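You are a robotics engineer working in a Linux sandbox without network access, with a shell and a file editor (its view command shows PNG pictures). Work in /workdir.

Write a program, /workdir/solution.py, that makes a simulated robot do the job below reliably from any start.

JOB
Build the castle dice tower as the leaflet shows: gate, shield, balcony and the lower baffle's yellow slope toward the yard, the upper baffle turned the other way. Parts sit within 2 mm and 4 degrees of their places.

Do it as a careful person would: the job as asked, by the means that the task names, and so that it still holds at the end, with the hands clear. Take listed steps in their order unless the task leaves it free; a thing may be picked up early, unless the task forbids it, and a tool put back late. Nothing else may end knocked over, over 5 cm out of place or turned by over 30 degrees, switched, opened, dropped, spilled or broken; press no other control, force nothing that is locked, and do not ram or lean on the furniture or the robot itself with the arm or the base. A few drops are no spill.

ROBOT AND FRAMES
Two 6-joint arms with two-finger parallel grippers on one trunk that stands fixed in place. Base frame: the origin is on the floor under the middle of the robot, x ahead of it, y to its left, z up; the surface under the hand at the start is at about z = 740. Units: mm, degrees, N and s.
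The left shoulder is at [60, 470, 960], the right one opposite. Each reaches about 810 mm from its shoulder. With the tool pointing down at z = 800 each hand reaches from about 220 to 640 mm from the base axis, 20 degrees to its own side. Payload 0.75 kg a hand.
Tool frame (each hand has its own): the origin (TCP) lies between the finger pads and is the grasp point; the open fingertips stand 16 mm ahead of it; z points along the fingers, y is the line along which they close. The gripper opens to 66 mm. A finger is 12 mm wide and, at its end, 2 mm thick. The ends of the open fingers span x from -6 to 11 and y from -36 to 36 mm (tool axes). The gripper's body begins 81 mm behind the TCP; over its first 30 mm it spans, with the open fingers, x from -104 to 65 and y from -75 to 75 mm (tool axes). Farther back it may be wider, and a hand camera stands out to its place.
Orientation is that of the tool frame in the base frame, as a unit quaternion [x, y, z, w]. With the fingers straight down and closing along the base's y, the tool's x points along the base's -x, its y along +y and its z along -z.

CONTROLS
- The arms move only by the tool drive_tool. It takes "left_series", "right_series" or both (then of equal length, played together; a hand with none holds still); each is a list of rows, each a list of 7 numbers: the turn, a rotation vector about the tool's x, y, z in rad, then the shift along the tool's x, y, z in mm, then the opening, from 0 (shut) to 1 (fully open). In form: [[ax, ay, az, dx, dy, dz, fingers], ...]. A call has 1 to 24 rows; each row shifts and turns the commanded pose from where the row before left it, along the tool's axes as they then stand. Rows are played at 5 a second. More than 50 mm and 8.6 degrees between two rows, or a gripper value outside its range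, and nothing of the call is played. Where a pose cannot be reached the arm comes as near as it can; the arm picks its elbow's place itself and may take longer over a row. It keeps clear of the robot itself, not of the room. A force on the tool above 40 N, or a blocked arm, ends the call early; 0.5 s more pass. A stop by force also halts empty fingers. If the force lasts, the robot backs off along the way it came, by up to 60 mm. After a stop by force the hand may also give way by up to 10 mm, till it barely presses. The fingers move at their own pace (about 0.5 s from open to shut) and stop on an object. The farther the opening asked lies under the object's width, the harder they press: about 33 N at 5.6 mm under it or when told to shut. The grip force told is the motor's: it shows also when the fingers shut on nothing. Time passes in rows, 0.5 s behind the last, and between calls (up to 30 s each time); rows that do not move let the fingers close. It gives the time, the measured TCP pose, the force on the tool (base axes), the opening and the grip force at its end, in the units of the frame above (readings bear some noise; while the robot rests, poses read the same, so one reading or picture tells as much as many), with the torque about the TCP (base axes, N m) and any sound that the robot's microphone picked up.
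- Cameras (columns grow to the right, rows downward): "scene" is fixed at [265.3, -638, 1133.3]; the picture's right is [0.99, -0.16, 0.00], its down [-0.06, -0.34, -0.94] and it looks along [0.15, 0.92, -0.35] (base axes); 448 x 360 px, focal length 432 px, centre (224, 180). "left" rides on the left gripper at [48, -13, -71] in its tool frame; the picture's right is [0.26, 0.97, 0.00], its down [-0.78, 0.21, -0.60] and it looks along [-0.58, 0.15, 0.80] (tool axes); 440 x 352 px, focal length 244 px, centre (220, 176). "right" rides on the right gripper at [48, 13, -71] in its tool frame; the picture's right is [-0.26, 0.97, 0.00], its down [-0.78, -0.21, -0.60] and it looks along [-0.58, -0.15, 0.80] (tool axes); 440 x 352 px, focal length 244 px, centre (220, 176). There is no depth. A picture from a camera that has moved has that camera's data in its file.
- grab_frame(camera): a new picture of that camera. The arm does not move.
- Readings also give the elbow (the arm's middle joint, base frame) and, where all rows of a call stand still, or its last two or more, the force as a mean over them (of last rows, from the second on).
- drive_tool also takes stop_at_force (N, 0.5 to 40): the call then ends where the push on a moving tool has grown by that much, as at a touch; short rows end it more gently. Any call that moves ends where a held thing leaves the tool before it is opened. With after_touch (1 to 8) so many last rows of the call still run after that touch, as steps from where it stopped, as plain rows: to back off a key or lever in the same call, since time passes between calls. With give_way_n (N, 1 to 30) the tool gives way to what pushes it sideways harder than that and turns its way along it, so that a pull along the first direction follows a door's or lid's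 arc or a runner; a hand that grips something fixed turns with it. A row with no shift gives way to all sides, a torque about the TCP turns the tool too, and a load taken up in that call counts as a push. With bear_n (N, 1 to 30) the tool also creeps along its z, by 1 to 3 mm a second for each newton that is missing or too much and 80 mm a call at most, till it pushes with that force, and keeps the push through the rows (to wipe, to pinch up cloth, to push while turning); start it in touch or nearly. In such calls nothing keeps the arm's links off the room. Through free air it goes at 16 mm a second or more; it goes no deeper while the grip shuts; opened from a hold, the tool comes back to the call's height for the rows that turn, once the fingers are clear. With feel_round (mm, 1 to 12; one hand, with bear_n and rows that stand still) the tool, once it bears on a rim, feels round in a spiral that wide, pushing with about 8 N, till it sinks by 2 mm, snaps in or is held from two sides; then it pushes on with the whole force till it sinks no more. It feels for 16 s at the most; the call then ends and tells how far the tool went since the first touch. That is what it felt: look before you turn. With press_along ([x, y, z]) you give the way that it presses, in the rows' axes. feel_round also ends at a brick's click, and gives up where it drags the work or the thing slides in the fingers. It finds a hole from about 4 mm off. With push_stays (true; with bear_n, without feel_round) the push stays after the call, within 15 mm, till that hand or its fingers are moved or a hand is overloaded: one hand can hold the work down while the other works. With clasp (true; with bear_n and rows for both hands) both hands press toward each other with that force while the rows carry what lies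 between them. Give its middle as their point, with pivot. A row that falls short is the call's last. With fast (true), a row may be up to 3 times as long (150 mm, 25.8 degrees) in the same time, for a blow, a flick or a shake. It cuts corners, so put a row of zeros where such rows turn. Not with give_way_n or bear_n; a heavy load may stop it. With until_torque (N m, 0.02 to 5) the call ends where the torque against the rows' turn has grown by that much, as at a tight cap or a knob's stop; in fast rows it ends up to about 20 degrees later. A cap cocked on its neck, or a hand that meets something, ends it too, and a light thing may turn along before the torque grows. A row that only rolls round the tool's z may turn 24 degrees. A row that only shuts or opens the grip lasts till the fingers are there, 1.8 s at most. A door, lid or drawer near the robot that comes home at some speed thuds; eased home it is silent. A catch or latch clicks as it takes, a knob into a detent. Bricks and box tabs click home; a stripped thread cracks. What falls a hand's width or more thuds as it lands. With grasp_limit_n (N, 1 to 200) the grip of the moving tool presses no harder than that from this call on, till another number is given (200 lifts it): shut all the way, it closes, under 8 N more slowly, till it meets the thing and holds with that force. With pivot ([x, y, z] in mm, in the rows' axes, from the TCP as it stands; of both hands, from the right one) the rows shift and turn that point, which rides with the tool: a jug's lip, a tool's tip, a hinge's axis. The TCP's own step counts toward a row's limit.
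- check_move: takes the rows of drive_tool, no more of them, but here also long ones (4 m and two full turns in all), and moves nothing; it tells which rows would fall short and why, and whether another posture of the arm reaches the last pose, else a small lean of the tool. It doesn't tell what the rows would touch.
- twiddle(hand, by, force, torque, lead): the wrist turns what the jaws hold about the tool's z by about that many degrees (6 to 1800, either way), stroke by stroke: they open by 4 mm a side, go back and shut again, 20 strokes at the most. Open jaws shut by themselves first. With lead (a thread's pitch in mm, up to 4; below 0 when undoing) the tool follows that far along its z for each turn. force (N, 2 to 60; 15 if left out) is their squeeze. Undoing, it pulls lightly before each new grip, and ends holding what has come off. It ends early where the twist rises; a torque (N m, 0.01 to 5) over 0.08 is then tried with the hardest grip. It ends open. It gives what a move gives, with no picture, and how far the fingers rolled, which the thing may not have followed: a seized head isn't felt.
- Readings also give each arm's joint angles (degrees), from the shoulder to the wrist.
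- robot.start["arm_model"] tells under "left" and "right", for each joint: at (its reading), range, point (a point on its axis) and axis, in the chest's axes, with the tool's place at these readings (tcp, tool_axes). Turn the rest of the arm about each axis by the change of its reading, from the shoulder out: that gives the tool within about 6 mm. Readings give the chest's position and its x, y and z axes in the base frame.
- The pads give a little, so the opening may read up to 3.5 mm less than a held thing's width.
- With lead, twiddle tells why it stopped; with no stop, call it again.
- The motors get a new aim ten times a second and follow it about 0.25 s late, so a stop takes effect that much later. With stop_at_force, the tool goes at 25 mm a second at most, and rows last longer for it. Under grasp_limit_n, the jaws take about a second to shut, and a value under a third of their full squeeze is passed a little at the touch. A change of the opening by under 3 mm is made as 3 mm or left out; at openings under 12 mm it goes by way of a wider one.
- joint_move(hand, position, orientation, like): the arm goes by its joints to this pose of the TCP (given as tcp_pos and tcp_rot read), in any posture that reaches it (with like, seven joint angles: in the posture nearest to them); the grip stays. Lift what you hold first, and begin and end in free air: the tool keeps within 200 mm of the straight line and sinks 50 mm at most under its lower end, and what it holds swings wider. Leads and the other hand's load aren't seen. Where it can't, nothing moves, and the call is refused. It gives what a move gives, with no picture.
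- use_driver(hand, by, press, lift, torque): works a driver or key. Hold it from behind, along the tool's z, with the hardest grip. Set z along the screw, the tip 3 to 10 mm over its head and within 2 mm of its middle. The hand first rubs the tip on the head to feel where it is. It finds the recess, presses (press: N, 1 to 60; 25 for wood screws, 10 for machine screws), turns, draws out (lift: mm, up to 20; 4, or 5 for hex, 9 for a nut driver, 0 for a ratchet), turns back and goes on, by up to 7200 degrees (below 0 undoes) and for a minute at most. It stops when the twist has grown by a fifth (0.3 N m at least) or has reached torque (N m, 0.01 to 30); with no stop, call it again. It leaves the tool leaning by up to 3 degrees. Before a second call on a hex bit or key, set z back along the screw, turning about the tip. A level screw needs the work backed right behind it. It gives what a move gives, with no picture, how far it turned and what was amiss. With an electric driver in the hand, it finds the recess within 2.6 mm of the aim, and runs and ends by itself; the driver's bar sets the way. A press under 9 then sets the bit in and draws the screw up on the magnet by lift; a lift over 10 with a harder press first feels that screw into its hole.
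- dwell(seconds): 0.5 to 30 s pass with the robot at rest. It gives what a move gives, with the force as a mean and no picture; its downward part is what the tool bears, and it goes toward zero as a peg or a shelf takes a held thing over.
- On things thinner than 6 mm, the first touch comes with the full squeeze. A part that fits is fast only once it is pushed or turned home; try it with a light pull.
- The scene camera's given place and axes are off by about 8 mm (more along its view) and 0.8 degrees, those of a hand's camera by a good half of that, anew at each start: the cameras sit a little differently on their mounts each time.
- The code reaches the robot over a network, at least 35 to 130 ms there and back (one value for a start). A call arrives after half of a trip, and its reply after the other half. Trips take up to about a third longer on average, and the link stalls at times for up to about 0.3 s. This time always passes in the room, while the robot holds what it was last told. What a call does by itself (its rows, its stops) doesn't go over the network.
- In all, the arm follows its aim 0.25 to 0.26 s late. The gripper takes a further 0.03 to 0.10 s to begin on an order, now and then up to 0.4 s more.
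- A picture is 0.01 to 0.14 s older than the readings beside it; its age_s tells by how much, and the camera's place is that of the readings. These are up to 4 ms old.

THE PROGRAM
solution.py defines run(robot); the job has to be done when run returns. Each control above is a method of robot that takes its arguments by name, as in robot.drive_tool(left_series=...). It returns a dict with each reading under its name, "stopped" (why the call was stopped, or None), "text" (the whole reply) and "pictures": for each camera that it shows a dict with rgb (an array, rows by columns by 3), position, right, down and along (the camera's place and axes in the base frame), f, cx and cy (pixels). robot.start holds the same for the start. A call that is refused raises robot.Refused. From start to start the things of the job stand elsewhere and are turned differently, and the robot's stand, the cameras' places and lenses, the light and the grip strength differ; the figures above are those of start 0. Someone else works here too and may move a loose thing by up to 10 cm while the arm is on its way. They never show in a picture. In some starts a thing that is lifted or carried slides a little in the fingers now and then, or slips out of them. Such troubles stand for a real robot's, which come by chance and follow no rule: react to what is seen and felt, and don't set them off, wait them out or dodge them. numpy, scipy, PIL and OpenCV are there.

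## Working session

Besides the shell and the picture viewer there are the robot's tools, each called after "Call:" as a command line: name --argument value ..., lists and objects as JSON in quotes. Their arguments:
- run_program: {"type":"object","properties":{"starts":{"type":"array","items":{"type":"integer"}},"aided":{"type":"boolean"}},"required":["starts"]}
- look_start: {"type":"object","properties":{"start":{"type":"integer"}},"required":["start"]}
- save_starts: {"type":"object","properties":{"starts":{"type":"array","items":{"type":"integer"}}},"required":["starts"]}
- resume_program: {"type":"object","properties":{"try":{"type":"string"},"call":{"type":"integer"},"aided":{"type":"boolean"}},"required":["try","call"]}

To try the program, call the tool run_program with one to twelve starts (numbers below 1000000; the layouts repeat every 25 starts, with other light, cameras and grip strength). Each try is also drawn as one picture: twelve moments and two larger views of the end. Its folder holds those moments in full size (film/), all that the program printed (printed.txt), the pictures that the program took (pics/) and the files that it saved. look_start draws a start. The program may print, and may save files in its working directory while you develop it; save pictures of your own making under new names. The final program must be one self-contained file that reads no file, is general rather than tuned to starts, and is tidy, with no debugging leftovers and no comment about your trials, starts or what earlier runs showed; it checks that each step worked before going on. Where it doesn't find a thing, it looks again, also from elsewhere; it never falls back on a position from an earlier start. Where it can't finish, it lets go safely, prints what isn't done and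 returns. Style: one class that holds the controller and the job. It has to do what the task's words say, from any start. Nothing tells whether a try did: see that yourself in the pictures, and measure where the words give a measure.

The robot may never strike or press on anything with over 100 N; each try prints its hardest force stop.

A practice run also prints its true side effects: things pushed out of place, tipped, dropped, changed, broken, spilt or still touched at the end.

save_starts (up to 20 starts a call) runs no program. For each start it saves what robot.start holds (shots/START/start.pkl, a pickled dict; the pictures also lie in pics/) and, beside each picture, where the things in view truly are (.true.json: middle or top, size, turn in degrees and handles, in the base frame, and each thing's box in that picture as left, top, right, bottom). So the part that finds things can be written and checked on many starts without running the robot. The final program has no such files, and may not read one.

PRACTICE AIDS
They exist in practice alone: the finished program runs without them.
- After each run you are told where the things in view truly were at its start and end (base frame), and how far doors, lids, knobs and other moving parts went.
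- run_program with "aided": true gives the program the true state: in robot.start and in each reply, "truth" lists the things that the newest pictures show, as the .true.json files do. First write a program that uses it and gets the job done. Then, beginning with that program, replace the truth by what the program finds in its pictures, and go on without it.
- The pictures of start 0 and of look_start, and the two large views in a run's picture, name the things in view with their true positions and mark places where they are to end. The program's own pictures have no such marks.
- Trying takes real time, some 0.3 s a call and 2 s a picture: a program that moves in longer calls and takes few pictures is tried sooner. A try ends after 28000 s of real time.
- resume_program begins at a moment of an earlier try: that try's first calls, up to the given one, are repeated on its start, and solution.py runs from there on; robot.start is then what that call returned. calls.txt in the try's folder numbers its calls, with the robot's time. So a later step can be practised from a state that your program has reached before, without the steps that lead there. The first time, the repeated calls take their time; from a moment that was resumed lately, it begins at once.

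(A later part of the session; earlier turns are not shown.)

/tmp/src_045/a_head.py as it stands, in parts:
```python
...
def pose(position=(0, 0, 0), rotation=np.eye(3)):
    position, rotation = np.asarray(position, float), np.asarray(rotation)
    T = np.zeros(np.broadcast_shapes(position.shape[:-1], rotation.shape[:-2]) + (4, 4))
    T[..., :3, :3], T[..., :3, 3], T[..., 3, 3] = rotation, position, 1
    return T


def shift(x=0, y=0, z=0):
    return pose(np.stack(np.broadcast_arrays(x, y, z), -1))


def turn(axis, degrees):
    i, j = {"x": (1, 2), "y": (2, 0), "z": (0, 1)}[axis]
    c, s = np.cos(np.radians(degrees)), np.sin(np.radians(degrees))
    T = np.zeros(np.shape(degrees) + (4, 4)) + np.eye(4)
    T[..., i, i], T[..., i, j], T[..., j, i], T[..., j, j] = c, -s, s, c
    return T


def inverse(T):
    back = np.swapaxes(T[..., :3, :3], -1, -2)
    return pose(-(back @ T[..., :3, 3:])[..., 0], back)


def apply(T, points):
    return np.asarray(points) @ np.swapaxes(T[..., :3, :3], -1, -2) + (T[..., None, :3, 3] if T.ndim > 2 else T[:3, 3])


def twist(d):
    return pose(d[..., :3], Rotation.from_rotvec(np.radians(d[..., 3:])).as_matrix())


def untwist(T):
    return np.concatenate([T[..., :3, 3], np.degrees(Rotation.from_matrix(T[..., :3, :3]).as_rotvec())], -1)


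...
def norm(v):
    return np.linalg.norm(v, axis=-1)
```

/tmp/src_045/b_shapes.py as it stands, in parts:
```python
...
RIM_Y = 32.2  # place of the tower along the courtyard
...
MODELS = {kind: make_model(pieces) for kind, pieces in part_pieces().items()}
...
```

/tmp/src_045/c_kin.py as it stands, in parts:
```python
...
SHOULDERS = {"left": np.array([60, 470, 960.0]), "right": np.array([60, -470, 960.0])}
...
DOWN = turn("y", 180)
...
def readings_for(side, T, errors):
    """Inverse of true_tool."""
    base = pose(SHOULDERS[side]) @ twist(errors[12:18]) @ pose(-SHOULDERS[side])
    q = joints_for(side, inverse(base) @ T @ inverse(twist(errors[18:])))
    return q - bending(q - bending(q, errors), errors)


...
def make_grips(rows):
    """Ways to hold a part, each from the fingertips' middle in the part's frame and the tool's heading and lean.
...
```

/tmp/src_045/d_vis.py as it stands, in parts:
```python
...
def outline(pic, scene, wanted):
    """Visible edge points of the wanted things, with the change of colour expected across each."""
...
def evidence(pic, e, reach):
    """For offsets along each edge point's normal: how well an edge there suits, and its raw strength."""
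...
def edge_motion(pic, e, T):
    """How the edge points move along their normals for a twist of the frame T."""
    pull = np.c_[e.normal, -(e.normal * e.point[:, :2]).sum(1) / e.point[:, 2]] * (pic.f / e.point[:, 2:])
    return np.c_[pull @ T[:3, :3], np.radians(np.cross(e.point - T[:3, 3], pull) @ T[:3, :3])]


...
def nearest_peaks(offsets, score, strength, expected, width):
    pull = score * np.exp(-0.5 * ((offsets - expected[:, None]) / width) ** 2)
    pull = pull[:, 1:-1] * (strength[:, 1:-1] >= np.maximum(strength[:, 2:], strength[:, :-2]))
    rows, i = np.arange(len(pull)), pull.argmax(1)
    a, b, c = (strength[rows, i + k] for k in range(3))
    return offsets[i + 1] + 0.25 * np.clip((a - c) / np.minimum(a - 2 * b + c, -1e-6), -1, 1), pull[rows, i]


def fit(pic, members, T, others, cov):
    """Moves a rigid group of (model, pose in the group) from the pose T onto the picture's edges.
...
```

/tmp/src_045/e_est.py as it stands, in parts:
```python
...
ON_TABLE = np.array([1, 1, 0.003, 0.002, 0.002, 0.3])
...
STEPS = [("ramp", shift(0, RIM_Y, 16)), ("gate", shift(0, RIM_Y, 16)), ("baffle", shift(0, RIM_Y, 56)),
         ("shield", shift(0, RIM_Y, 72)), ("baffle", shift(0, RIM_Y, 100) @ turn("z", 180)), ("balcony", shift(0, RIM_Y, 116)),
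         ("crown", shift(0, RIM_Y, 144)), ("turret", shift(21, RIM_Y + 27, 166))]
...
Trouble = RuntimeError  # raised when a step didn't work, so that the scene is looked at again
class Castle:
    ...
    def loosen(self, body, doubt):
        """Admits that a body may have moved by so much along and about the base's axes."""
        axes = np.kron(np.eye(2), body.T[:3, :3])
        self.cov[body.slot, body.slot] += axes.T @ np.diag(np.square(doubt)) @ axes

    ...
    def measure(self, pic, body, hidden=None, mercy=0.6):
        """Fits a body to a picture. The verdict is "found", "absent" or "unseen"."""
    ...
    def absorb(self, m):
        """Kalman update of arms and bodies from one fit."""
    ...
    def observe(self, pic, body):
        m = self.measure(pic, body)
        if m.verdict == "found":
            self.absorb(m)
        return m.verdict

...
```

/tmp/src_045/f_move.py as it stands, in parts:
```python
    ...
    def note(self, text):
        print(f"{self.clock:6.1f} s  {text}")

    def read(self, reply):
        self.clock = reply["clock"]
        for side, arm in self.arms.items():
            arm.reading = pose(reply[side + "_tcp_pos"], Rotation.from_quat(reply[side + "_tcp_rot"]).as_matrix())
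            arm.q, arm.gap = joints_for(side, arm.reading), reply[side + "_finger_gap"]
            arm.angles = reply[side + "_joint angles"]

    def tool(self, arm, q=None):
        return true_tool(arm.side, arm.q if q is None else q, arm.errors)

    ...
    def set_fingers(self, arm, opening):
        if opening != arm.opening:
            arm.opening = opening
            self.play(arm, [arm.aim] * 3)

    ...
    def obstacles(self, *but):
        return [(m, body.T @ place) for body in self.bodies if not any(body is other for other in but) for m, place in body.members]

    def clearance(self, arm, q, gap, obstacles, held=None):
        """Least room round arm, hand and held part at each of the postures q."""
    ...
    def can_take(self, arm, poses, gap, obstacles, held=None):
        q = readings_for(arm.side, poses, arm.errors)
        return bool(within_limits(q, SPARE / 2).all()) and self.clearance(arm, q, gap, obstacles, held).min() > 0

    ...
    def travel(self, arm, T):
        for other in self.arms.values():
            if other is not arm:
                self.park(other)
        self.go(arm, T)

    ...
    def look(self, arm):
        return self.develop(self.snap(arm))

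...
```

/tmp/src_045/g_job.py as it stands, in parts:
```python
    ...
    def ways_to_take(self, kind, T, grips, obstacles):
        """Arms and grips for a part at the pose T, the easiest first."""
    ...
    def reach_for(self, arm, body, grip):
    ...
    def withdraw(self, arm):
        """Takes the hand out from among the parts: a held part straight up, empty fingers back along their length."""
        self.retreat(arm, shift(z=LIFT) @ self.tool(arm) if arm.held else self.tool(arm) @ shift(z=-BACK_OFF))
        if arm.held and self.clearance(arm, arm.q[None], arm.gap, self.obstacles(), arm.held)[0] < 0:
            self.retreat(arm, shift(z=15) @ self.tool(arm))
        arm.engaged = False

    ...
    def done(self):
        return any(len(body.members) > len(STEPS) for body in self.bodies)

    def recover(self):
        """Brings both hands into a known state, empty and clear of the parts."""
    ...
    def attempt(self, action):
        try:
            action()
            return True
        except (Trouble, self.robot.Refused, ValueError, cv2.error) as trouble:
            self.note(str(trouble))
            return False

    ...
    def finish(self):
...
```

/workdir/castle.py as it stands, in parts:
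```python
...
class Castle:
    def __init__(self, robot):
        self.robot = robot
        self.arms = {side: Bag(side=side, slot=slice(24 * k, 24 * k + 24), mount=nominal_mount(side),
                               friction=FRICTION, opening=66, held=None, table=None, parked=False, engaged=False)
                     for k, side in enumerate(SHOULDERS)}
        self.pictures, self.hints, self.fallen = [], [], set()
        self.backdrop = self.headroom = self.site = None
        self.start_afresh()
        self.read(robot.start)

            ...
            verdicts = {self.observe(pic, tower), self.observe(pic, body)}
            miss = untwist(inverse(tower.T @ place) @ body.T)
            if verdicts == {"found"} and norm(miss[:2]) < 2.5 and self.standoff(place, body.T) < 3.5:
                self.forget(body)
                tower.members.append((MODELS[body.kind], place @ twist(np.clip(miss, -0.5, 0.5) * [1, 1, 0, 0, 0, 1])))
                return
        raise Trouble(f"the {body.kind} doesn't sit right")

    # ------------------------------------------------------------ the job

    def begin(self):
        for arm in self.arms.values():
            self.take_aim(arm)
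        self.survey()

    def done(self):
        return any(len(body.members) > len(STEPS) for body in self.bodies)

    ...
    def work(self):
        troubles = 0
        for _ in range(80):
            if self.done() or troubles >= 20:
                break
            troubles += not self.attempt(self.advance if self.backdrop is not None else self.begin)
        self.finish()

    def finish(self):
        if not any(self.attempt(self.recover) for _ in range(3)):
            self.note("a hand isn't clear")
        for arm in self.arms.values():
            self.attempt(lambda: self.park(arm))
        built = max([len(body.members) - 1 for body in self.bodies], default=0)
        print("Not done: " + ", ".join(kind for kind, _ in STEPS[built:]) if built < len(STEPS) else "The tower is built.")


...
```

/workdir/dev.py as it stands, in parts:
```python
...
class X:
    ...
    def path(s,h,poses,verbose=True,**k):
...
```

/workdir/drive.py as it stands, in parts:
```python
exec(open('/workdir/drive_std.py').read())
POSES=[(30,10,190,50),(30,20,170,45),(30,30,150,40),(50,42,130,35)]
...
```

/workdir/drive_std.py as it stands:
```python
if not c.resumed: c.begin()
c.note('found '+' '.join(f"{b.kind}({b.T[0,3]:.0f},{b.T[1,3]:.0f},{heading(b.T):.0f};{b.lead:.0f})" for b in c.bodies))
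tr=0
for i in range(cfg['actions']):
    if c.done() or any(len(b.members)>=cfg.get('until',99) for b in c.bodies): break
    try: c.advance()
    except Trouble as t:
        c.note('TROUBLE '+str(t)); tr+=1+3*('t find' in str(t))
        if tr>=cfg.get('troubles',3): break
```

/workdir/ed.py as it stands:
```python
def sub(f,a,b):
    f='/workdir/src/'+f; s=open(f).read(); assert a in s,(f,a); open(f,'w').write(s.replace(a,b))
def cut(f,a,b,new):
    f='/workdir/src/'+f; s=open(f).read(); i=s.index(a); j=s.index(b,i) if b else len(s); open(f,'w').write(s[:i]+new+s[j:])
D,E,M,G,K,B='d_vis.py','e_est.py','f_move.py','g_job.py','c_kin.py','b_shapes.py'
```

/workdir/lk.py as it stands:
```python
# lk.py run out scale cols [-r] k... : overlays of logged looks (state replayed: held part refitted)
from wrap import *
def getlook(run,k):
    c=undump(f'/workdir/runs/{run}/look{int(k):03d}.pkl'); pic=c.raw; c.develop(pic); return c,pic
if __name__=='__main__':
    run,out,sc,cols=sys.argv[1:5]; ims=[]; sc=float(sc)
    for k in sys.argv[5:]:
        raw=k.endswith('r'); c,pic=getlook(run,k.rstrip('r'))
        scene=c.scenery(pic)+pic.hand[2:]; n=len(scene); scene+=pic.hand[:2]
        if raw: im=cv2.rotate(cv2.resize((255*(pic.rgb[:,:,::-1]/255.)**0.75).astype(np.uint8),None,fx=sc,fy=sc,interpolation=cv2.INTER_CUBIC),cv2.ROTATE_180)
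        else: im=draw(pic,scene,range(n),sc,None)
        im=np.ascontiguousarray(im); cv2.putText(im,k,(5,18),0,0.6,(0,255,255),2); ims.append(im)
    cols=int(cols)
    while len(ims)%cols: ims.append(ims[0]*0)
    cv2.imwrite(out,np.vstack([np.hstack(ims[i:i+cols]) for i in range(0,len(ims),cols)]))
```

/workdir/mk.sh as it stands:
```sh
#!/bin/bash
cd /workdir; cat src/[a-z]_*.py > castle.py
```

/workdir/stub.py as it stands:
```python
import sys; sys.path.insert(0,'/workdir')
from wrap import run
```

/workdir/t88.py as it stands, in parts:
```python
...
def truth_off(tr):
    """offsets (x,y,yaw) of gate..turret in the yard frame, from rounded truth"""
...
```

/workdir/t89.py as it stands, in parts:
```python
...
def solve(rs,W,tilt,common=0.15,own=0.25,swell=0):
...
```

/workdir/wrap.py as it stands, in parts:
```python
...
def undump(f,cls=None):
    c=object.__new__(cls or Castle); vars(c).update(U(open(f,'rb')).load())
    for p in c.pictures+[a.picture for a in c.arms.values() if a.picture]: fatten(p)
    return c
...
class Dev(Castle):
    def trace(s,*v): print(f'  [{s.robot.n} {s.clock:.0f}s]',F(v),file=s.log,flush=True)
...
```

```bash
cd /workdir && cat > /tmp/e1.py <<'E'
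import sys; sys.path.insert(0,'/workdir')
from ed import *
sub(G,'''    # ------------------------------------------------------------ the job
''','''    # ------------------------------------------------------------ straightening the tower

    def side_view(self, arm):
        """Edges of the whole tower in a slanting picture, and how far the camera was expected from where they put it."""
        tower, axis = self.tower, shift(y=RIM_Y)
        for height, swing, lean, distance in ((30, 40, 30, 150), (30, 45, 20, 170), (50, 35, 42, 130), (30, 50, 10, 190)):
            T = pose(apply(tower.T, [0, RIM_Y, height])) @ turn("z", -swing * np.sign(SHOULDERS[arm.side][1]))
            T = T @ DOWN @ turn("y", -lean) @ shift(z=-distance)
            if self.can_take(arm, T @ shift(z=np.array([0, 10])), 66, self.obstacles()):
                self.set_fingers(arm, 66)
                self.travel(arm, T)
                pic = self.look(arm)
                tower.lost = self.observe(pic, tower) != "found"
                m = self.measure(pic, tower)
                if m.verdict == "found":
                    plan = [(MODELS[kind], m.fit.T @ place) for kind, place in [("yard", np.eye(4)), *STEPS]]
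                    e = outline(pic, plan + pic.hand, [0, *range(2, len(plan))])
                    return Bag(edges=e, evidence=evidence(pic, e, 5), motion=edge_motion(pic, e, m.fit.T @ axis),
                               expected=untwist(inverse(twist(m.offset) @ axis) @ axis))
        raise Trouble(f"the {arm.side} camera gets no good view of the tower")

    def drift(self):
        """How far the parts from gate to turret sit from their places, along the courtyard's x and y.

        Unknown are shift and turn in each of the seven joints, and the twist of each of the two views.
        """
        views = [self.side_view(arm) for arm in sorted(self.arms.values(), key=lambda arm: arm.parked)]
        cov = np.diag(np.r_[np.zeros(21), [2, 2, 2, 0.15, 0.15, 1] * 2] ** 2)
        cov[:21, :21] = np.kron(0.25 ** 2 * np.eye(7) + 0.15 ** 2, np.eye(3))
        prior, expected, d = np.linalg.inv(cov), np.r_[np.zeros(21), views[0].expected, views[1].expected], np.zeros(33)
        for width in (1.5, 1.2, 0.9, 0.7):
            info, pull = prior, prior @ expected
            for view in views:
                motion = np.hstack([view.motion[:, [0, 1, 5]] * (view.edges.thing[:, None] >= k) for k in range(2, 9)]
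                                   + [view.motion * (other is view) for other in views])
                at, found = nearest_peaks(*view.evidence, motion @ d, width)
                weighted = motion.T * (found * view.edges.weight / 5)
                info, pull = info + weighted @ motion, pull + weighted @ at
            d = np.linalg.solve(info, pull)
        x, y, yaw = d[:21].reshape(7, 3).cumsum(0).T
        planned = np.array([place for _, place in STEPS[1:]])
        places = shift(x, y + RIM_Y) @ turn("z", yaw) @ shift(y=-RIM_Y) @ planned
        self.tower.members[2:] = [(MODELS[kind], place) for (kind, _), place in zip(STEPS[1:], places)]
        return (places - planned)[:, :2, 3]

    def push_crown(self, axis, distance):
        """Sets the fingers astride a wall of the crown, off centre, and closes them until one has pushed it so far."""
        tower, place, way = self.tower, self.tower.members[-2][1], np.sign(distance) * np.eye(3)[axis]
        middle = apply(place, [(-25.4, 0, 10), (0, -31.4, 10)][axis])
        grips = make_grips([(*middle + 5 * way, 90 * (axis + flip), 0, 0, 0, 36, 36, 0) for flip in (1, -1)])
        for arm, grip in itertools.islice(self.ways_to_take("yard", tower.T, grips, []), 1):
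            self.note(f"pushing the crown back by {abs(distance):.1f} mm with the {arm.side} hand")
            self.reach_for(arm, tower, grip)
            off = apply(inverse(tower.T) @ self.tool(arm), [3, 0, 16]) - middle
            if off @ way < 2.5 or abs(off[2]) > 3.5:
                raise Trouble("the fingers don't stand astride the crown's wall")
            self.set_fingers(arm, 2 * (off @ way + 3.5 - abs(distance)))
            self.set_fingers(arm, grip.opening)
            self.loosen(tower, ON_TABLE)
            self.withdraw(arm)

    def straighten(self):
        """The play in the joints adds up towards the top: measures that, and pushes the top back where it is much."""
        self.recover()
        for tries_left in range(4, -1, -1):
            drift = self.drift()
            self.off_place = norm(drift).max()
            self.note(f"the parts sit up to {self.off_place:.1f} mm from their places")
            if self.off_place < 1.2 or not tries_left:
                return
            back = np.clip(-drift[-2:].mean(0), -1.5, 1.5)
            for axis in np.flatnonzero(np.abs(back) >= min(0.7, np.abs(back).max())):
                self.push_crown(axis, back[axis])

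    # ------------------------------------------------------------ the job
''')
sub(G,'''        self.finish()

''','''        if self.done():
            any(self.attempt(self.straighten) for _ in range(3))
        self.finish()

''')
sub(G,'''        print("Not done: " + ", ".join(kind for kind, _ in STEPS[built:]) if built < len(STEPS) else "The tower is built.")''',
'''        to_do = [kind for kind, _ in STEPS[built:]] + ["making sure that the tower is straight"] * int(self.off_place > 2)
        print("Not done: " + ", ".join(to_do) if to_do else "The tower is built.")''')
sub(E,'''        self.backdrop = self.headroom = self.site = None
''','''        self.backdrop = self.headroom = self.site = None
        self.off_place = np.inf
''')
E
python /tmp/e1.py && ./mk.sh && cat > drive_str.py <<'E'
exec(open('/workdir/drive_std.py').read())
from t88 import truth_off
def true():
    o=truth_off(c.robot.truth) if c.robot.truth else None
    return '' if o is None else f'{o[5]} {o[6,:2]}'
_drift=c.drift; _set=c.set_fingers
def drift(s=None):
    d=Castle.drift(c); c.note(f'DRIFT {d[5]} {d[6]} TRUE {true()}'); return d
def setf(s,arm,o):
    Castle.set_fingers(c,arm,o)
    if c.done() and o<30: c.trace('PUSHGAP',o,arm.gap); cfg.get('pushlook') and c.look(arm)
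Dev.drift=drift; Dev.set_fingers=setf
if c.done():
    for cycle in range(cfg.get('cycles',0)):
        try:
            c.recover(); d=c.drift(); ax=np.random.randint(2); w=np.clip(np.random.choice([-1.3,1.3])-d[5,ax],-1.5,1.5); c.note(f'WANT {ax} {w:.2f}'); c.push_crown(ax,w)
        except Trouble as t: c.note('TROUBLE '+str(t))
    any(c.attempt(c.straighten) for _ in range(3))
c.finish()
E
cp drive_str.py drive.py; echo '{"actions":70,"troubles":10,"resume":"/workdir/runs/044_start250/ck0286.pkl","repeat":0,"cycles":6,"pushlook":1}' > cfg.json; cmp solution.py stub.py
```

```text
(no output)
```

Call:
resume_program --try "044_start250" --call 286 --aided true

```text
start 250: the program ran to its end; ended at 837 s after 160 calls; force stops 0; side effects: none; picture: runs/048_start250/film.png
truly, at the start (base frame, mm): castle courtyard middle [342.0, 100.0, 754.0], turned 135.0 degrees; beige ramp middle [249.0, 256.0, 755.0], turned 52.0 degrees; gate storey middle [396.0, 261.0, 762.0], turned 37.0 degrees; baffle floor middle [483.0, 280.0, 750.0], turned 2.0 degrees; shield storey middle [535.0, -51.0, 756.0], turned 153.0 degrees; baffle floor middle [574.0, 348.0, 750.0], turned 16.0 degrees; balcony storey middle [377.0, -77.0, 756.0], turned -26.0 degrees; battlements middle [560.0, 172.0, 755.0], turned 74.0 degrees; red roofed turret middle [537.0, 104.0, 758.0], turned -86.0 degrees
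truly, at the end (base frame, mm): castle courtyard middle [314.0, 26.0, 754.0], turned 130.0 degrees; gate storey middle [289.0, 6.0, 778.0], turned 130.0 degrees; baffle floor middle [289.0, 6.0, 806.0], turned 130.0 degrees; shield storey middle [289.0, 6.0, 828.0], turned 130.0 degrees; baffle floor middle [289.0, 6.0, 850.0], turned -50.0 degrees; balcony storey middle [292.0, 9.0, 872.0], turned 130.0 degrees; battlements middle [288.0, 6.0, 899.0], turned 130.0 degrees; red roofed turret middle [254.0, 5.0, 924.0], turned -98.0 degrees
The tower is built.
calls 446 real 431 members [9]
```

```bash
cd /workdir && grep -v "^  .*\(settle\|look\|found\)" runs/048_start250/log.txt | cut -c1-200; grep -A1 PUSHGAP runs/048_start250/log.txt | grep look | head
```

```text
[286 525s 1r] found yard(316,26,129;inf)
[293 541s 21r] DRIFT [ 0.84 -0.81] [ 1.61 -1.13] TRUE [ 1.74 -1.3   0.03] [ 1.98 -1.51]
[293 541s 21r] WANT 1 -0.49
[293 541s 21r] pushing the crown back by 0.5 mm with the left hand
  [302 560s] PUSHGAP 14.89 15.1
[312 580s 92r] DRIFT [ 0.98 -1.36] [ 1.67 -1.79] TRUE [ 1.74 -1.3   0.03] [ 1.98 -1.51]
[312 580s 92r] WANT 1 1.50
[312 580s 92r] pushing the crown back by 1.5 mm with the left hand
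  [321 599s] PUSHGAP 15.02 15.1
[332 620s 145r] DRIFT [0.7  0.12] [1.06 0.07] TRUE [1.62 0.03 0.04] [ 1.85 -0.03]
[332 620s 145r] WANT 0 -1.50
[332 620s 145r] pushing the crown back by 1.5 mm with the right hand
  [343 638s] PUSHGAP 13.93 13.9
[353 657s 188r] DRIFT [-1.09  0.11] [-0.9  -0.22] TRUE [-0.84 -0.19  0.09] [-0.97 -0.26]
[353 657s 188r] WANT 1 -1.41
[353 657s 188r] pushing the crown back by 1.4 mm with the left hand
  [362 672s] PUSHGAP 15.03 15.1
[372 693s 239r] DRIFT [-1.07 -1.31] [-0.7  -1.57] TRUE [-0.52 -1.28  0.07] [-0.41 -1.25]
[372 693s 239r] WANT 0 -0.23
[372 693s 239r] pushing the crown back by 0.2 mm with the right hand
  [383 710s] PUSHGAP 17.46 17.7
[393 730s 296r] DRIFT [-1.01 -1.3 ] [-0.59 -1.58] TRUE [-0.52 -1.28  0.07] [-0.41 -1.25]
[393 730s 296r] WANT 0 -0.29
[393 730s 296r] pushing the crown back by 0.3 mm with the right hand
  [401 747s] PUSHGAP 16.14 15.9
[411 766s 353r] DRIFT [-1.08 -1.31] [-0.63 -1.63] TRUE [-0.52 -1.28  0.07] [-0.41 -1.25]
[411 766s 353r] the parts sit up to 1.7 mm from their places
[411 766s 353r] pushing the crown back by 0.9 mm with the right hand
  [420 785s] PUSHGAP 16.08 15.9
[423 789s 378r] pushing the crown back by 1.5 mm with the left hand
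  [434 810s] PUSHGAP 13.77 13.9
[445 832s 425r] DRIFT [0.38 0.33] [0.87 0.16] TRUE [1.01 0.54 0.06] [1.13 0.57]
[445 832s 425r] the parts sit up to 0.9 mm from their places
[446 836s 431r] end
  [303 560s] look75
  [322 599s] look80
  [344 638s] look85
  [363 672s] look90
  [384 710s] look95
  [402 747s] look100
  [421 785s] look105
  [435 810s] look108
```

```bash
cd /workdir && python lk.py 048_start250 /tmp/a.png 1.2 3 84 85 86 107 108 109
```

```text
(no output)
```

View /tmp/a.png

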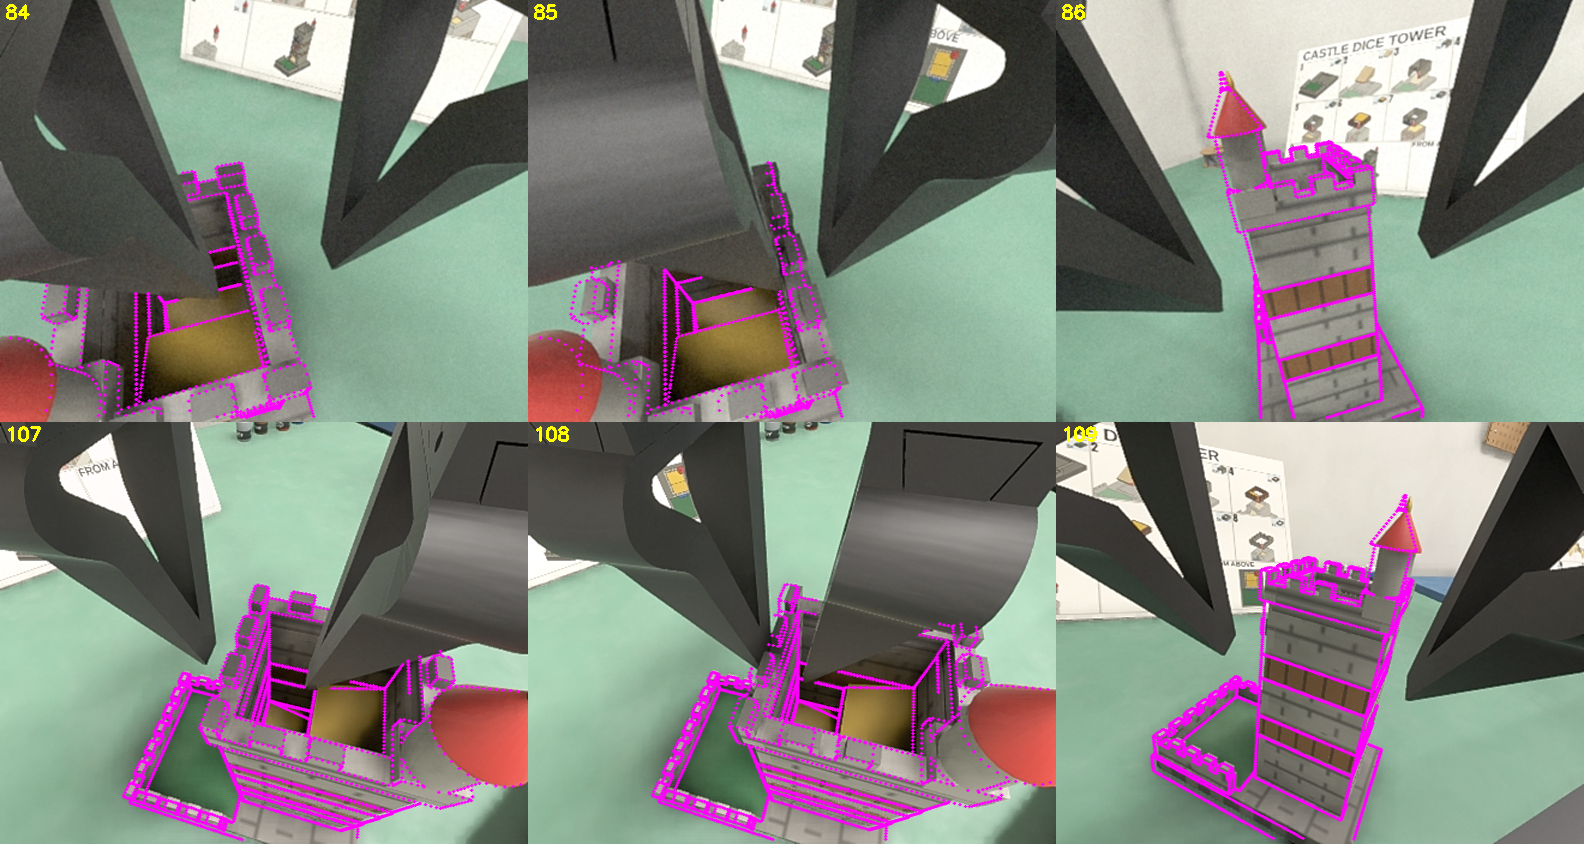

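```bash
cd /workdir && cat > t91.py <<'E'
from wrap import *
c=undump('runs/048_start250/ck0446.pkl'); T0=c.tower.T
for x,y in ((277,0),(289,6),(290,20),(320,0),(350,20),(350,-20)):
  c.tower.T=shift(x,y,740)@turn('z',130)@shift(y=-RIM_Y)
  arm=c.arms['right']; out=[]
  for h,lean,dist in ((30,30,150),(30,25,160),(30,20,170),(20,35,160),(30,10,190)):
    s=''
    for swing in range(10,81,10):
        T=pose(apply(c.tower.T,[0,RIM_Y,h]))@turn('z',swing)@DOWN@turn('y',-lean)@shift(z=-dist)@shift(z=np.array([0,10]))
        q=readings_for('right',T,arm.errors); ok=(q>JOINT_MIN+SPARE/2)&(q<JOINT_MAX-SPARE/2)
        s+= ('r' if np.isnan(q).any() else str(np.argmin(ok.all(0)))) if not ok.all() else '+' if c.clearance(arm,q,66,c.obstacles()).min()>0 else 'c' if c.clearance(arm,q,66,[]).min()>0 else 's'
    out.append(s)
  print(x,y,out)
for k in (86,87,109,110):
    c,pic=__import__('lk').getlook('048_start250',k); print(pic.arm.side,pic.q,np.degrees(np.arccos(-c.tool(pic.arm,pic.q)[2,2])),c.clearance(pic.arm,pic.q[None],66,c.obstacles()))
E
python t91.py
```

```text
277 0 ['++++++++', '++++++++', '++++++++', '++++++++', '++++cc++']
289 6 ['++++++++', '++++++++', '++++++++', '++++++++', '++++cc++']
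290 20 ['++++++++', '++++++++', '++++++++', '++++++++', '++++cc++']
320 0 ['++++++++', '++++++++', '++++++++', '++++++++', '++++cc++']
350 20 ['++++++++', '++++++++', '++++++++', '++++++++', '++++cc++']
350 -20 ['++++++++', '++++++++', '++++++++', '++++++++', '++++cc++']
right [ 75.02  12.29 111.54 -29.26  33.84  59.65] 30.312502644379336 [27.35]
left [-74.49  11.71 113.4   32.98  34.88 -58.55] 29.77889695324516 [30.97]
left [-75.01  11.   113.86  33.23  34.75 -59.36] 30.157563643722355 [51.4]
right [ 75.13  12.12 111.75 -28.57  34.04  59.1 ] 29.814895048487074 [50.34]
```

```bash
cd /workdir && cat > /tmp/e1.py <<'E'
import sys; sys.path.insert(0,'/workdir')
from ed import *
cut(G,'    def side_view(','    def drift(','''    def side_view(self, arm):
        """Edges of the whole tower in a slanting picture, and the twist from their fit to where they were expected."""
        tower, axis = self.tower, shift(y=RIM_Y)
        T = pose((tower.T @ axis)[:3, 3]) @ turn("z", -40 * np.sign(SHOULDERS[arm.side][1]))
        T = T @ shift(-82, 0, 153) @ DOWN @ turn("y", -25)
        if not self.can_take(arm, T @ shift(z=np.array([0, 10])), 66, self.obstacles()):
            raise Trouble(f"the {arm.side} camera gets no view of the tower")
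        self.set_fingers(arm, 66)
        self.travel(arm, T)
        pic = self.look(arm)
        self.loosen(tower, ON_TABLE)
        m = self.measure(pic, tower)
        tower.lost = m.verdict != "found"
        if tower.lost:
            raise Trouble("the tower doesn't look as it should")
        self.absorb(m)
        plan = [(MODELS["yard"], m.fit.T)] + [(MODELS[kind], m.fit.T @ place) for kind, place in STEPS]
        e = outline(pic, plan + pic.hand, [0, *range(2, len(plan))])
        return Bag(edges=e, evidence=evidence(pic, e, 5), motion=edge_motion(pic, e, m.fit.T @ axis),
                   expected=untwist(inverse(twist(m.offset) @ axis) @ axis))

''')
E
python /tmp/e1.py && ./mk.sh; echo '{"actions":70,"troubles":10,"resume":"","repeat":0,"cycles":2,"pushlook":0}' > cfg.json
```

```text
(no output)
```

Call:
run_program --starts '[62,63,64,65,66,67,68,69,70,71,72,73]' --aided true

```text
start 62: the program ran to its end; ended at 588 s after 329 calls; force stops 0; side effects: none; picture: runs/049_start62/film.png
truly, at the start (base frame, mm): castle courtyard middle [444.0, 3.0, 754.0], turned -95.0 degrees; beige ramp middle [550.0, 105.0, 755.0], turned -156.0 degrees; gate storey middle [372.0, 190.0, 762.0], turned 17.0 degrees; baffle floor middle [505.0, 203.0, 750.0], turned 40.0 degrees; shield storey middle [431.0, -99.0, 756.0], turned 106.0 degrees; baffle floor middle [521.0, 342.0, 750.0], turned 166.0 degrees; balcony storey middle [484.0, -225.0, 756.0], turned 55.0 degrees; battlements middle [536.0, -120.0, 755.0], turned 21.0 degrees; red roofed turret middle [317.0, -167.0, 758.0], turned -11.0 degrees
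truly, at the end (base frame, mm): castle courtyard middle [297.0, 35.0, 754.0], turned -168.0 degrees; beige ramp middle [303.0, 4.0, 771.0], turned -168.0 degrees; gate storey middle [303.0, 4.0, 778.0], turned -168.0 degrees; baffle floor middle [304.0, 4.0, 806.0], turned -168.0 degrees; shield storey middle [304.0, 4.0, 828.0], turned -168.0 degrees; baffle floor middle [304.0, 4.0, 850.0], turned 12.0 degrees; balcony storey middle [303.0, 9.0, 872.0], turned -168.0 degrees; battlements middle [304.0, 4.0, 899.0], turned -168.0 degrees; red roofed turret middle [288.0, -26.0, 924.0], turned 15.0 degrees
The tower is built.
calls 329 real 1069 members [9]

start 63: the program ran to its end; ended at 728 s after 391 calls; force stops 0; side effects: none; picture: runs/049_start63/film.png
truly, at the start (base frame, mm): castle courtyard middle [566.0, 66.0, 754.0], turned -1.0 degrees; beige ramp middle [521.0, 185.0, 755.0], turned -87.0 degrees; gate storey middle [384.0, 220.0, 762.0], turned -57.0 degrees; baffle floor middle [424.0, 462.0, 750.0], turned 11.0 degrees; shield storey middle [571.0, 263.0, 756.0], turned -177.0 degrees; baffle floor middle [400.0, 326.0, 750.0], turned 80.0 degrees; balcony storey middle [445.0, -181.0, 756.0], turned 127.0 degrees; battlements middle [432.0, 26.0, 755.0], turned 176.0 degrees; red roofed turret middle [311.0, 148.0, 758.0], turned 134.0 degrees
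truly, at the end (base frame, mm): castle courtyard middle [317.0, -11.0, 754.0], turned 61.0 degrees; gate storey middle [290.0, 4.0, 778.0], turned 60.0 degrees; baffle floor middle [290.0, 5.0, 850.0], turned -120.0 degrees; shield storey middle [290.0, 5.0, 828.0], turned 60.0 degrees; baffle floor middle [290.0, 5.0, 806.0], turned 60.0 degrees; balcony storey middle [294.0, 3.0, 872.0], turned 60.0 degrees; battlements middle [289.0, 5.0, 899.0], turned 60.0 degrees; red roofed turret middle [277.0, 37.0, 924.0], turned -30.0 degrees
The tower is built.
calls 391 real 1274 members [9]

start 64: the program ran to its end; ended at 706 s after 400 calls; force stops 0; side effects: none; picture: runs/049_start64/film.png
truly, at the start (base frame, mm): castle courtyard middle [499.0, 97.0, 754.0], turned -107.0 degrees; beige ramp middle [293.0, -70.0, 755.0], turned -34.0 degrees; gate storey middle [482.0, 396.0, 762.0], turned -146.0 degrees; baffle floor middle [512.0, 266.0, 750.0], turned 93.0 degrees; shield storey middle [313.0, 68.0, 756.0], turned -145.0 degrees; baffle floor middle [581.0, 448.0, 750.0], turned 40.0 degrees; balcony storey middle [325.0, 172.0, 756.0], turned 170.0 degrees; battlements middle [459.0, -88.0, 755.0], turned -22.0 degrees; red roofed turret middle [559.0, -48.0, 758.0], turned 51.0 degrees; leaflet middle [755.0, 214.0, 873.0], turned -93.0 degrees
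truly, at the end (base frame, mm): castle courtyard middle [280.0, -29.0, 754.0], turned -9.0 degrees; beige ramp middle [286.0, 2.0, 771.0], turned -9.0 degrees; gate storey middle [286.0, 3.0, 778.0], turned -9.0 degrees; baffle floor middle [286.0, 3.0, 806.0], turned -10.0 degrees; shield storey middle [286.0, 3.0, 828.0], turned -10.0 degrees; baffle floor middle [286.0, 3.0, 850.0], turned 170.0 degrees; balcony storey middle [285.0, -2.0, 872.0], turned -10.0 degrees; battlements middle [285.0, 3.0, 899.0], turned -10.0 degrees; red roofed turret middle [311.0, 25.0, 924.0], turned -65.0 degrees
The tower is built.
calls 400 real 1274 members [9]

start 65: the program ran to its end; ended at 776 s after 446 calls; force stops 0; side effects: none; picture: runs/049_start65/film.png
truly, at the start (base frame, mm): castle courtyard middle [476.0, 36.0, 754.0], turned -92.0 degrees; beige ramp middle [297.0, 213.0, 755.0], turned -102.0 degrees; gate storey middle [420.0, 172.0, 762.0], turned 98.0 degrees; baffle floor middle [420.0, 299.0, 750.0], turned -90.0 degrees; shield storey middle [386.0, -83.0, 756.0], turned 159.0 degrees; baffle floor middle [506.0, 245.0, 750.0], turned 9.0 degrees; balcony storey middle [450.0, -216.0, 756.0], turned -162.0 degrees; battlements middle [510.0, -79.0, 755.0], turned 68.0 degrees; red roofed turret middle [617.0, -85.0, 758.0], turned -70.0 degrees
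truly, at the end (base frame, mm): castle courtyard middle [286.0, -29.0, 754.0], turned -10.0 degrees; beige ramp middle [292.0, 2.0, 771.0], turned -10.0 degrees; gate storey middle [292.0, 3.0, 778.0], turned -10.0 degrees; baffle floor middle [293.0, 3.0, 850.0], turned 170.0 degrees; shield storey middle [293.0, 3.0, 828.0], turned -10.0 degrees; baffle floor middle [293.0, 3.0, 806.0], turned -10.0 degrees; balcony storey middle [292.0, -1.0, 872.0], turned -10.0 degrees; battlements middle [292.0, 3.0, 899.0], turned -10.0 degrees; red roofed turret middle [318.0, 26.0, 924.0], turned 173.0 degrees
The tower is built.
calls 446 real 1435 members [9]

start 66: the program ran to its end; ended at 672 s after 377 calls; force stops 0; side effects: none; picture: runs/049_start66/film.png
truly, at the start (base frame, mm): castle courtyard middle [469.0, 198.0, 754.0], turned 112.0 degrees; beige ramp middle [300.0, 220.0, 755.0], turned -6.0 degrees; gate storey middle [392.0, 358.0, 762.0], turned -46.0 degrees; baffle floor middle [481.0, 459.0, 750.0], turned -64.0 degrees; shield storey middle [486.0, 64.0, 756.0], turned 83.0 degrees; baffle floor middle [597.0, 425.0, 750.0], turned -143.0 degrees; balcony storey middle [493.0, -139.0, 756.0], turned 121.0 degrees; battlements middle [580.0, 92.0, 755.0], turned -82.0 degrees; red roofed turret middle [354.0, 91.0, 758.0], turned -174.0 degrees
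truly, at the end (base frame, mm): castle courtyard middle [291.0, 34.0, 754.0], turned 171.0 degrees; gate storey middle [286.0, 3.0, 778.0], turned 170.0 degrees; baffle floor middle [287.0, 3.0, 806.0], turned 170.0 degrees; shield storey middle [287.0, 2.0, 828.0], turned 170.0 degrees; baffle floor middle [287.0, 2.0, 850.0], turned -10.0 degrees; balcony storey middle [287.0, 6.0, 872.0], turned 171.0 degrees; battlements middle [286.0, 2.0, 899.0], turned 171.0 degrees; red roofed turret middle [261.0, -20.0, 924.0], turned -93.0 degrees
The tower is built.
calls 377 real 1195 members [9]

start 67: the program ran to its end; ended at 688 s after 387 calls; force stops 0; side effects: none; picture: runs/049_start67/film.png
truly, at the start (base frame, mm): castle courtyard middle [528.0, -14.0, 754.0], turned -120.0 degrees; beige ramp middle [426.0, 183.0, 755.0], turned -41.0 degrees; gate storey middle [476.0, 323.0, 762.0], turned -63.0 degrees; baffle floor middle [582.0, 196.0, 750.0], turned 154.0 degrees; shield storey middle [457.0, -273.0, 756.0], turned 78.0 degrees; baffle floor middle [726.0, 290.0, 750.0], turned -5.0 degrees; balcony storey middle [315.0, -52.0, 756.0], turned -94.0 degrees; battlements middle [428.0, -169.0, 755.0], turned 151.0 degrees; red roofed turret middle [518.0, 120.0, 758.0], turned 172.0 degrees
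truly, at the end (base frame, mm): castle courtyard middle [280.0, 22.0, 754.0], turned 179.0 degrees; beige ramp middle [280.0, -10.0, 771.0], turned 179.0 degrees; gate storey middle [280.0, -10.0, 778.0], turned 179.0 degrees; baffle floor middle [280.0, -11.0, 850.0], turned -1.0 degrees; shield storey middle [280.0, -10.0, 828.0], turned 179.0 degrees; baffle floor middle [280.0, -10.0, 806.0], turned 179.0 degrees; balcony storey middle [280.0, -6.0, 872.0], turned 179.0 degrees; battlements middle [280.0, -11.0, 899.0], turned 179.0 degrees; red roofed turret middle [258.0, -38.0, 924.0], turned 9.0 degrees
The tower is built.
calls 387 real 1235 members [9]

start 68: the program ran to its end; ended at 867 s after 462 calls; force stops 0; side effects: none; picture: runs/049_start68/film.png
truly, at the start (base frame, mm): castle courtyard middle [465.0, -70.0, 754.0], turned -104.0 degrees; beige ramp middle [586.0, 120.0, 755.0], turned -51.0 degrees; gate storey middle [394.0, 249.0, 762.0], turned 166.0 degrees; baffle floor middle [638.0, 27.0, 750.0], turned -21.0 degrees; shield storey middle [391.0, 45.0, 756.0], turned 176.0 degrees; baffle floor middle [561.0, 272.0, 750.0], turned -73.0 degrees; balcony storey middle [621.0, -134.0, 756.0], turned 66.0 degrees; battlements middle [455.0, -232.0, 755.0], turned -9.0 degrees; red roofed turret middle [689.0, -240.0, 758.0], turned -22.0 degrees
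truly, at the end (base frame, mm): castle courtyard middle [290.0, 26.0, 754.0], turned 180.0 degrees; beige ramp middle [290.0, -6.0, 771.0], turned 180.0 degrees; gate storey middle [290.0, -7.0, 778.0], turned 180.0 degrees; baffle floor middle [290.0, -7.0, 806.0], turned 180.0 degrees; shield storey middle [290.0, -6.0, 828.0], turned 180.0 degrees; baffle floor middle [290.0, -6.0, 850.0], turned 0.0 degrees; balcony storey middle [290.0, -1.0, 872.0], turned 180.0 degrees; battlements middle [291.0, -6.0, 899.0], turned 180.0 degrees; red roofed turret middle [269.0, -32.0, 924.0], turned -144.0 degrees
The tower is built.
calls 462 real 1463 members [9]

start 69: the program ran to its end; ended at 614 s after 353 calls; force stops 0; side effects: none; picture: runs/049_start69/film.png
truly, at the start (base frame, mm): castle courtyard middle [558.0, 1.0, 754.0], turned 96.0 degrees; beige ramp middle [363.0, 151.0, 755.0], turned -9.0 degrees; gate storey middle [427.0, 285.0, 762.0], turned -161.0 degrees; baffle floor middle [535.0, 160.0, 750.0], turned -177.0 degrees; shield storey middle [472.0, -170.0, 756.0], turned -68.0 degrees; baffle floor middle [380.0, -11.0, 750.0], turned -120.0 degrees; balcony storey middle [455.0, -296.0, 756.0], turned 138.0 degrees; battlements middle [617.0, -204.0, 755.0], turned -77.0 degrees; red roofed turret middle [400.0, -123.0, 758.0], turned -163.0 degrees
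truly, at the end (base frame, mm): castle courtyard middle [328.0, 3.0, 754.0], turned 99.0 degrees; gate storey middle [296.0, -2.0, 778.0], turned 99.0 degrees; baffle floor middle [296.0, -2.0, 850.0], turned -81.0 degrees; shield storey middle [296.0, -2.0, 828.0], turned 99.0 degrees; baffle floor middle [296.0, -2.0, 806.0], turned 99.0 degrees; balcony storey middle [300.0, -2.0, 872.0], turned 99.0 degrees; battlements middle [295.0, -2.0, 899.0], turned 99.0 degrees; red roofed turret middle [266.0, 15.0, 924.0], turned -48.0 degrees
The tower is built.
calls 353 real 1153 members [9]

start 70: the program ran to its end; ended at 625 s after 343 calls; force stops 0; side effects: none; picture: runs/049_start70/film.png
truly, at the start (base frame, mm): castle courtyard middle [429.0, 53.0, 754.0], turned -93.0 degrees; beige ramp middle [490.0, 185.0, 755.0], turned -111.0 degrees; gate storey middle [702.0, 323.0, 762.0], turned 59.0 degrees; baffle floor middle [600.0, 175.0, 750.0], turned -141.0 degrees; shield storey middle [469.0, -308.0, 756.0], turned -162.0 degrees; baffle floor middle [550.0, 320.0, 750.0], turned -59.0 degrees; balcony storey middle [435.0, -171.0, 756.0], turned -144.0 degrees; battlements middle [562.0, -9.0, 755.0], turned -85.0 degrees; red roofed turret middle [537.0, -134.0, 758.0], turned 167.0 degrees
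truly, at the end (base frame, mm): castle courtyard middle [290.0, 33.0, 754.0], turned -168.0 degrees; beige ramp middle [297.0, 3.0, 771.0], turned -168.0 degrees; gate storey middle [297.0, 2.0, 778.0], turned -168.0 degrees; baffle floor middle [297.0, 2.0, 806.0], turned -168.0 degrees; shield storey middle [297.0, 2.0, 828.0], turned -168.0 degrees; baffle floor middle [297.0, 2.0, 850.0], turned 12.0 degrees; balcony storey middle [296.0, 6.0, 872.0], turned -168.0 degrees; battlements middle [297.0, 2.0, 899.0], turned -168.0 degrees; red roofed turret middle [282.0, -29.0, 924.0], turned -164.0 degrees
The tower is built.
calls 343 real 1140 members [9]

start 71: the program ran to its end; ended at 831 s after 493 calls; force stops 0; side effects: none; picture: runs/049_start71/film.png
truly, at the start (base frame, mm): castle courtyard middle [506.0, -38.0, 754.0], turned 25.0 degrees; beige ramp middle [365.0, 155.0, 755.0], turned -84.0 degrees; gate storey middle [607.0, 251.0, 762.0], turned 180.0 degrees; baffle floor middle [507.0, 229.0, 750.0], turned -146.0 degrees; shield storey middle [562.0, -366.0, 756.0], turned -123.0 degrees; baffle floor middle [407.0, 265.0, 750.0], turned -120.0 degrees; balcony storey middle [671.0, -257.0, 756.0], turned 91.0 degrees; battlements middle [554.0, -232.0, 755.0], turned -82.0 degrees; red roofed turret middle [382.0, -125.0, 758.0], turned -3.0 degrees
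truly, at the end (base frame, mm): castle courtyard middle [297.0, -32.0, 754.0], turned 10.0 degrees; beige ramp middle [292.0, -1.0, 771.0], turned 10.0 degrees; gate storey middle [292.0, 0.0, 778.0], turned 10.0 degrees; baffle floor middle [292.0, -1.0, 850.0], turned -170.0 degrees; shield storey middle [292.0, -1.0, 828.0], turned 10.0 degrees; baffle floor middle [292.0, 0.0, 806.0], turned 10.0 degrees; balcony storey middle [293.0, -5.0, 872.0], turned 10.0 degrees; battlements middle [292.0, 0.0, 899.0], turned 10.0 degrees; red roofed turret middle [308.0, 30.0, 924.0], turned -154.0 degrees
The tower is built.
calls 493 real 1761 members [9]

start 72: the program ran to its end; ended at 686 s after 395 calls; force stops 0; side effects: none; picture: runs/049_start72/film.png
truly, at the start (base frame, mm): castle courtyard middle [526.0, 5.0, 754.0], turned 92.0 degrees; beige ramp middle [525.0, 162.0, 755.0], turned 81.0 degrees; gate storey middle [608.0, 322.0, 762.0], turned 14.0 degrees; baffle floor middle [387.0, 358.0, 750.0], turned -55.0 degrees; shield storey middle [325.0, 191.0, 756.0], turned -50.0 degrees; baffle floor middle [595.0, 452.0, 750.0], turned 131.0 degrees; balcony storey middle [561.0, -112.0, 756.0], turned -15.0 degrees; battlements middle [276.0, 15.0, 755.0], turned 64.0 degrees; red roofed turret middle [587.0, -183.0, 758.0], turned 20.0 degrees
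truly, at the end (base frame, mm): castle courtyard middle [343.0, 0.0, 754.0], turned 89.0 degrees; gate storey middle [311.0, 1.0, 778.0], turned 89.0 degrees; baffle floor middle [311.0, 1.0, 806.0], turned 89.0 degrees; shield storey middle [311.0, 1.0, 828.0], turned 89.0 degrees; baffle floor middle [310.0, 0.0, 850.0], turned -91.0 degrees; balcony storey middle [315.0, 0.0, 872.0], turned 89.0 degrees; battlements middle [310.0, 0.0, 899.0], turned 89.0 degrees; red roofed turret middle [284.0, 22.0, 924.0], turned 47.0 degrees
The tower is built.
calls 395 real 1195 members [9]

start 73: the program ran to its end; ended at 829 s after 466 calls; force stops 0; side effects: none; picture: runs/049_start73/film.png
truly, at the start (base frame, mm): castle courtyard middle [467.0, 213.0, 754.0], turned 7.0 degrees; beige ramp middle [388.0, 451.0, 755.0], turned -9.0 degrees; gate storey middle [602.0, 185.0, 762.0], turned 160.0 degrees; baffle floor middle [558.0, 369.0, 750.0], turned 128.0 degrees; shield storey middle [516.0, 79.0, 756.0], turned -113.0 degrees; baffle floor middle [238.0, 231.0, 750.0], turned -172.0 degrees; balcony storey middle [622.0, -95.0, 756.0], turned 31.0 degrees; battlements middle [387.0, -79.0, 755.0], turned -35.0 degrees; red roofed turret middle [327.0, 50.0, 758.0], turned 27.0 degrees
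truly, at the end (base frame, mm): castle courtyard middle [296.0, -33.0, 754.0], turned 10.0 degrees; beige ramp middle [291.0, -2.0, 771.0], turned 10.0 degrees; gate storey middle [291.0, -2.0, 778.0], turned 10.0 degrees; baffle floor middle [291.0, -1.0, 850.0], turned -170.0 degrees; shield storey middle [291.0, -1.0, 828.0], turned 10.0 degrees; baffle floor middle [291.0, -2.0, 806.0], turned 10.0 degrees; balcony storey middle [291.0, -5.0, 872.0], turned 10.0 degrees; battlements middle [290.0, -1.0, 899.0], turned 10.0 degrees; red roofed turret middle [306.0, 29.0, 924.0], turned -8.0 degrees
The tower is built.
calls 466 real 1405 members [9]
```

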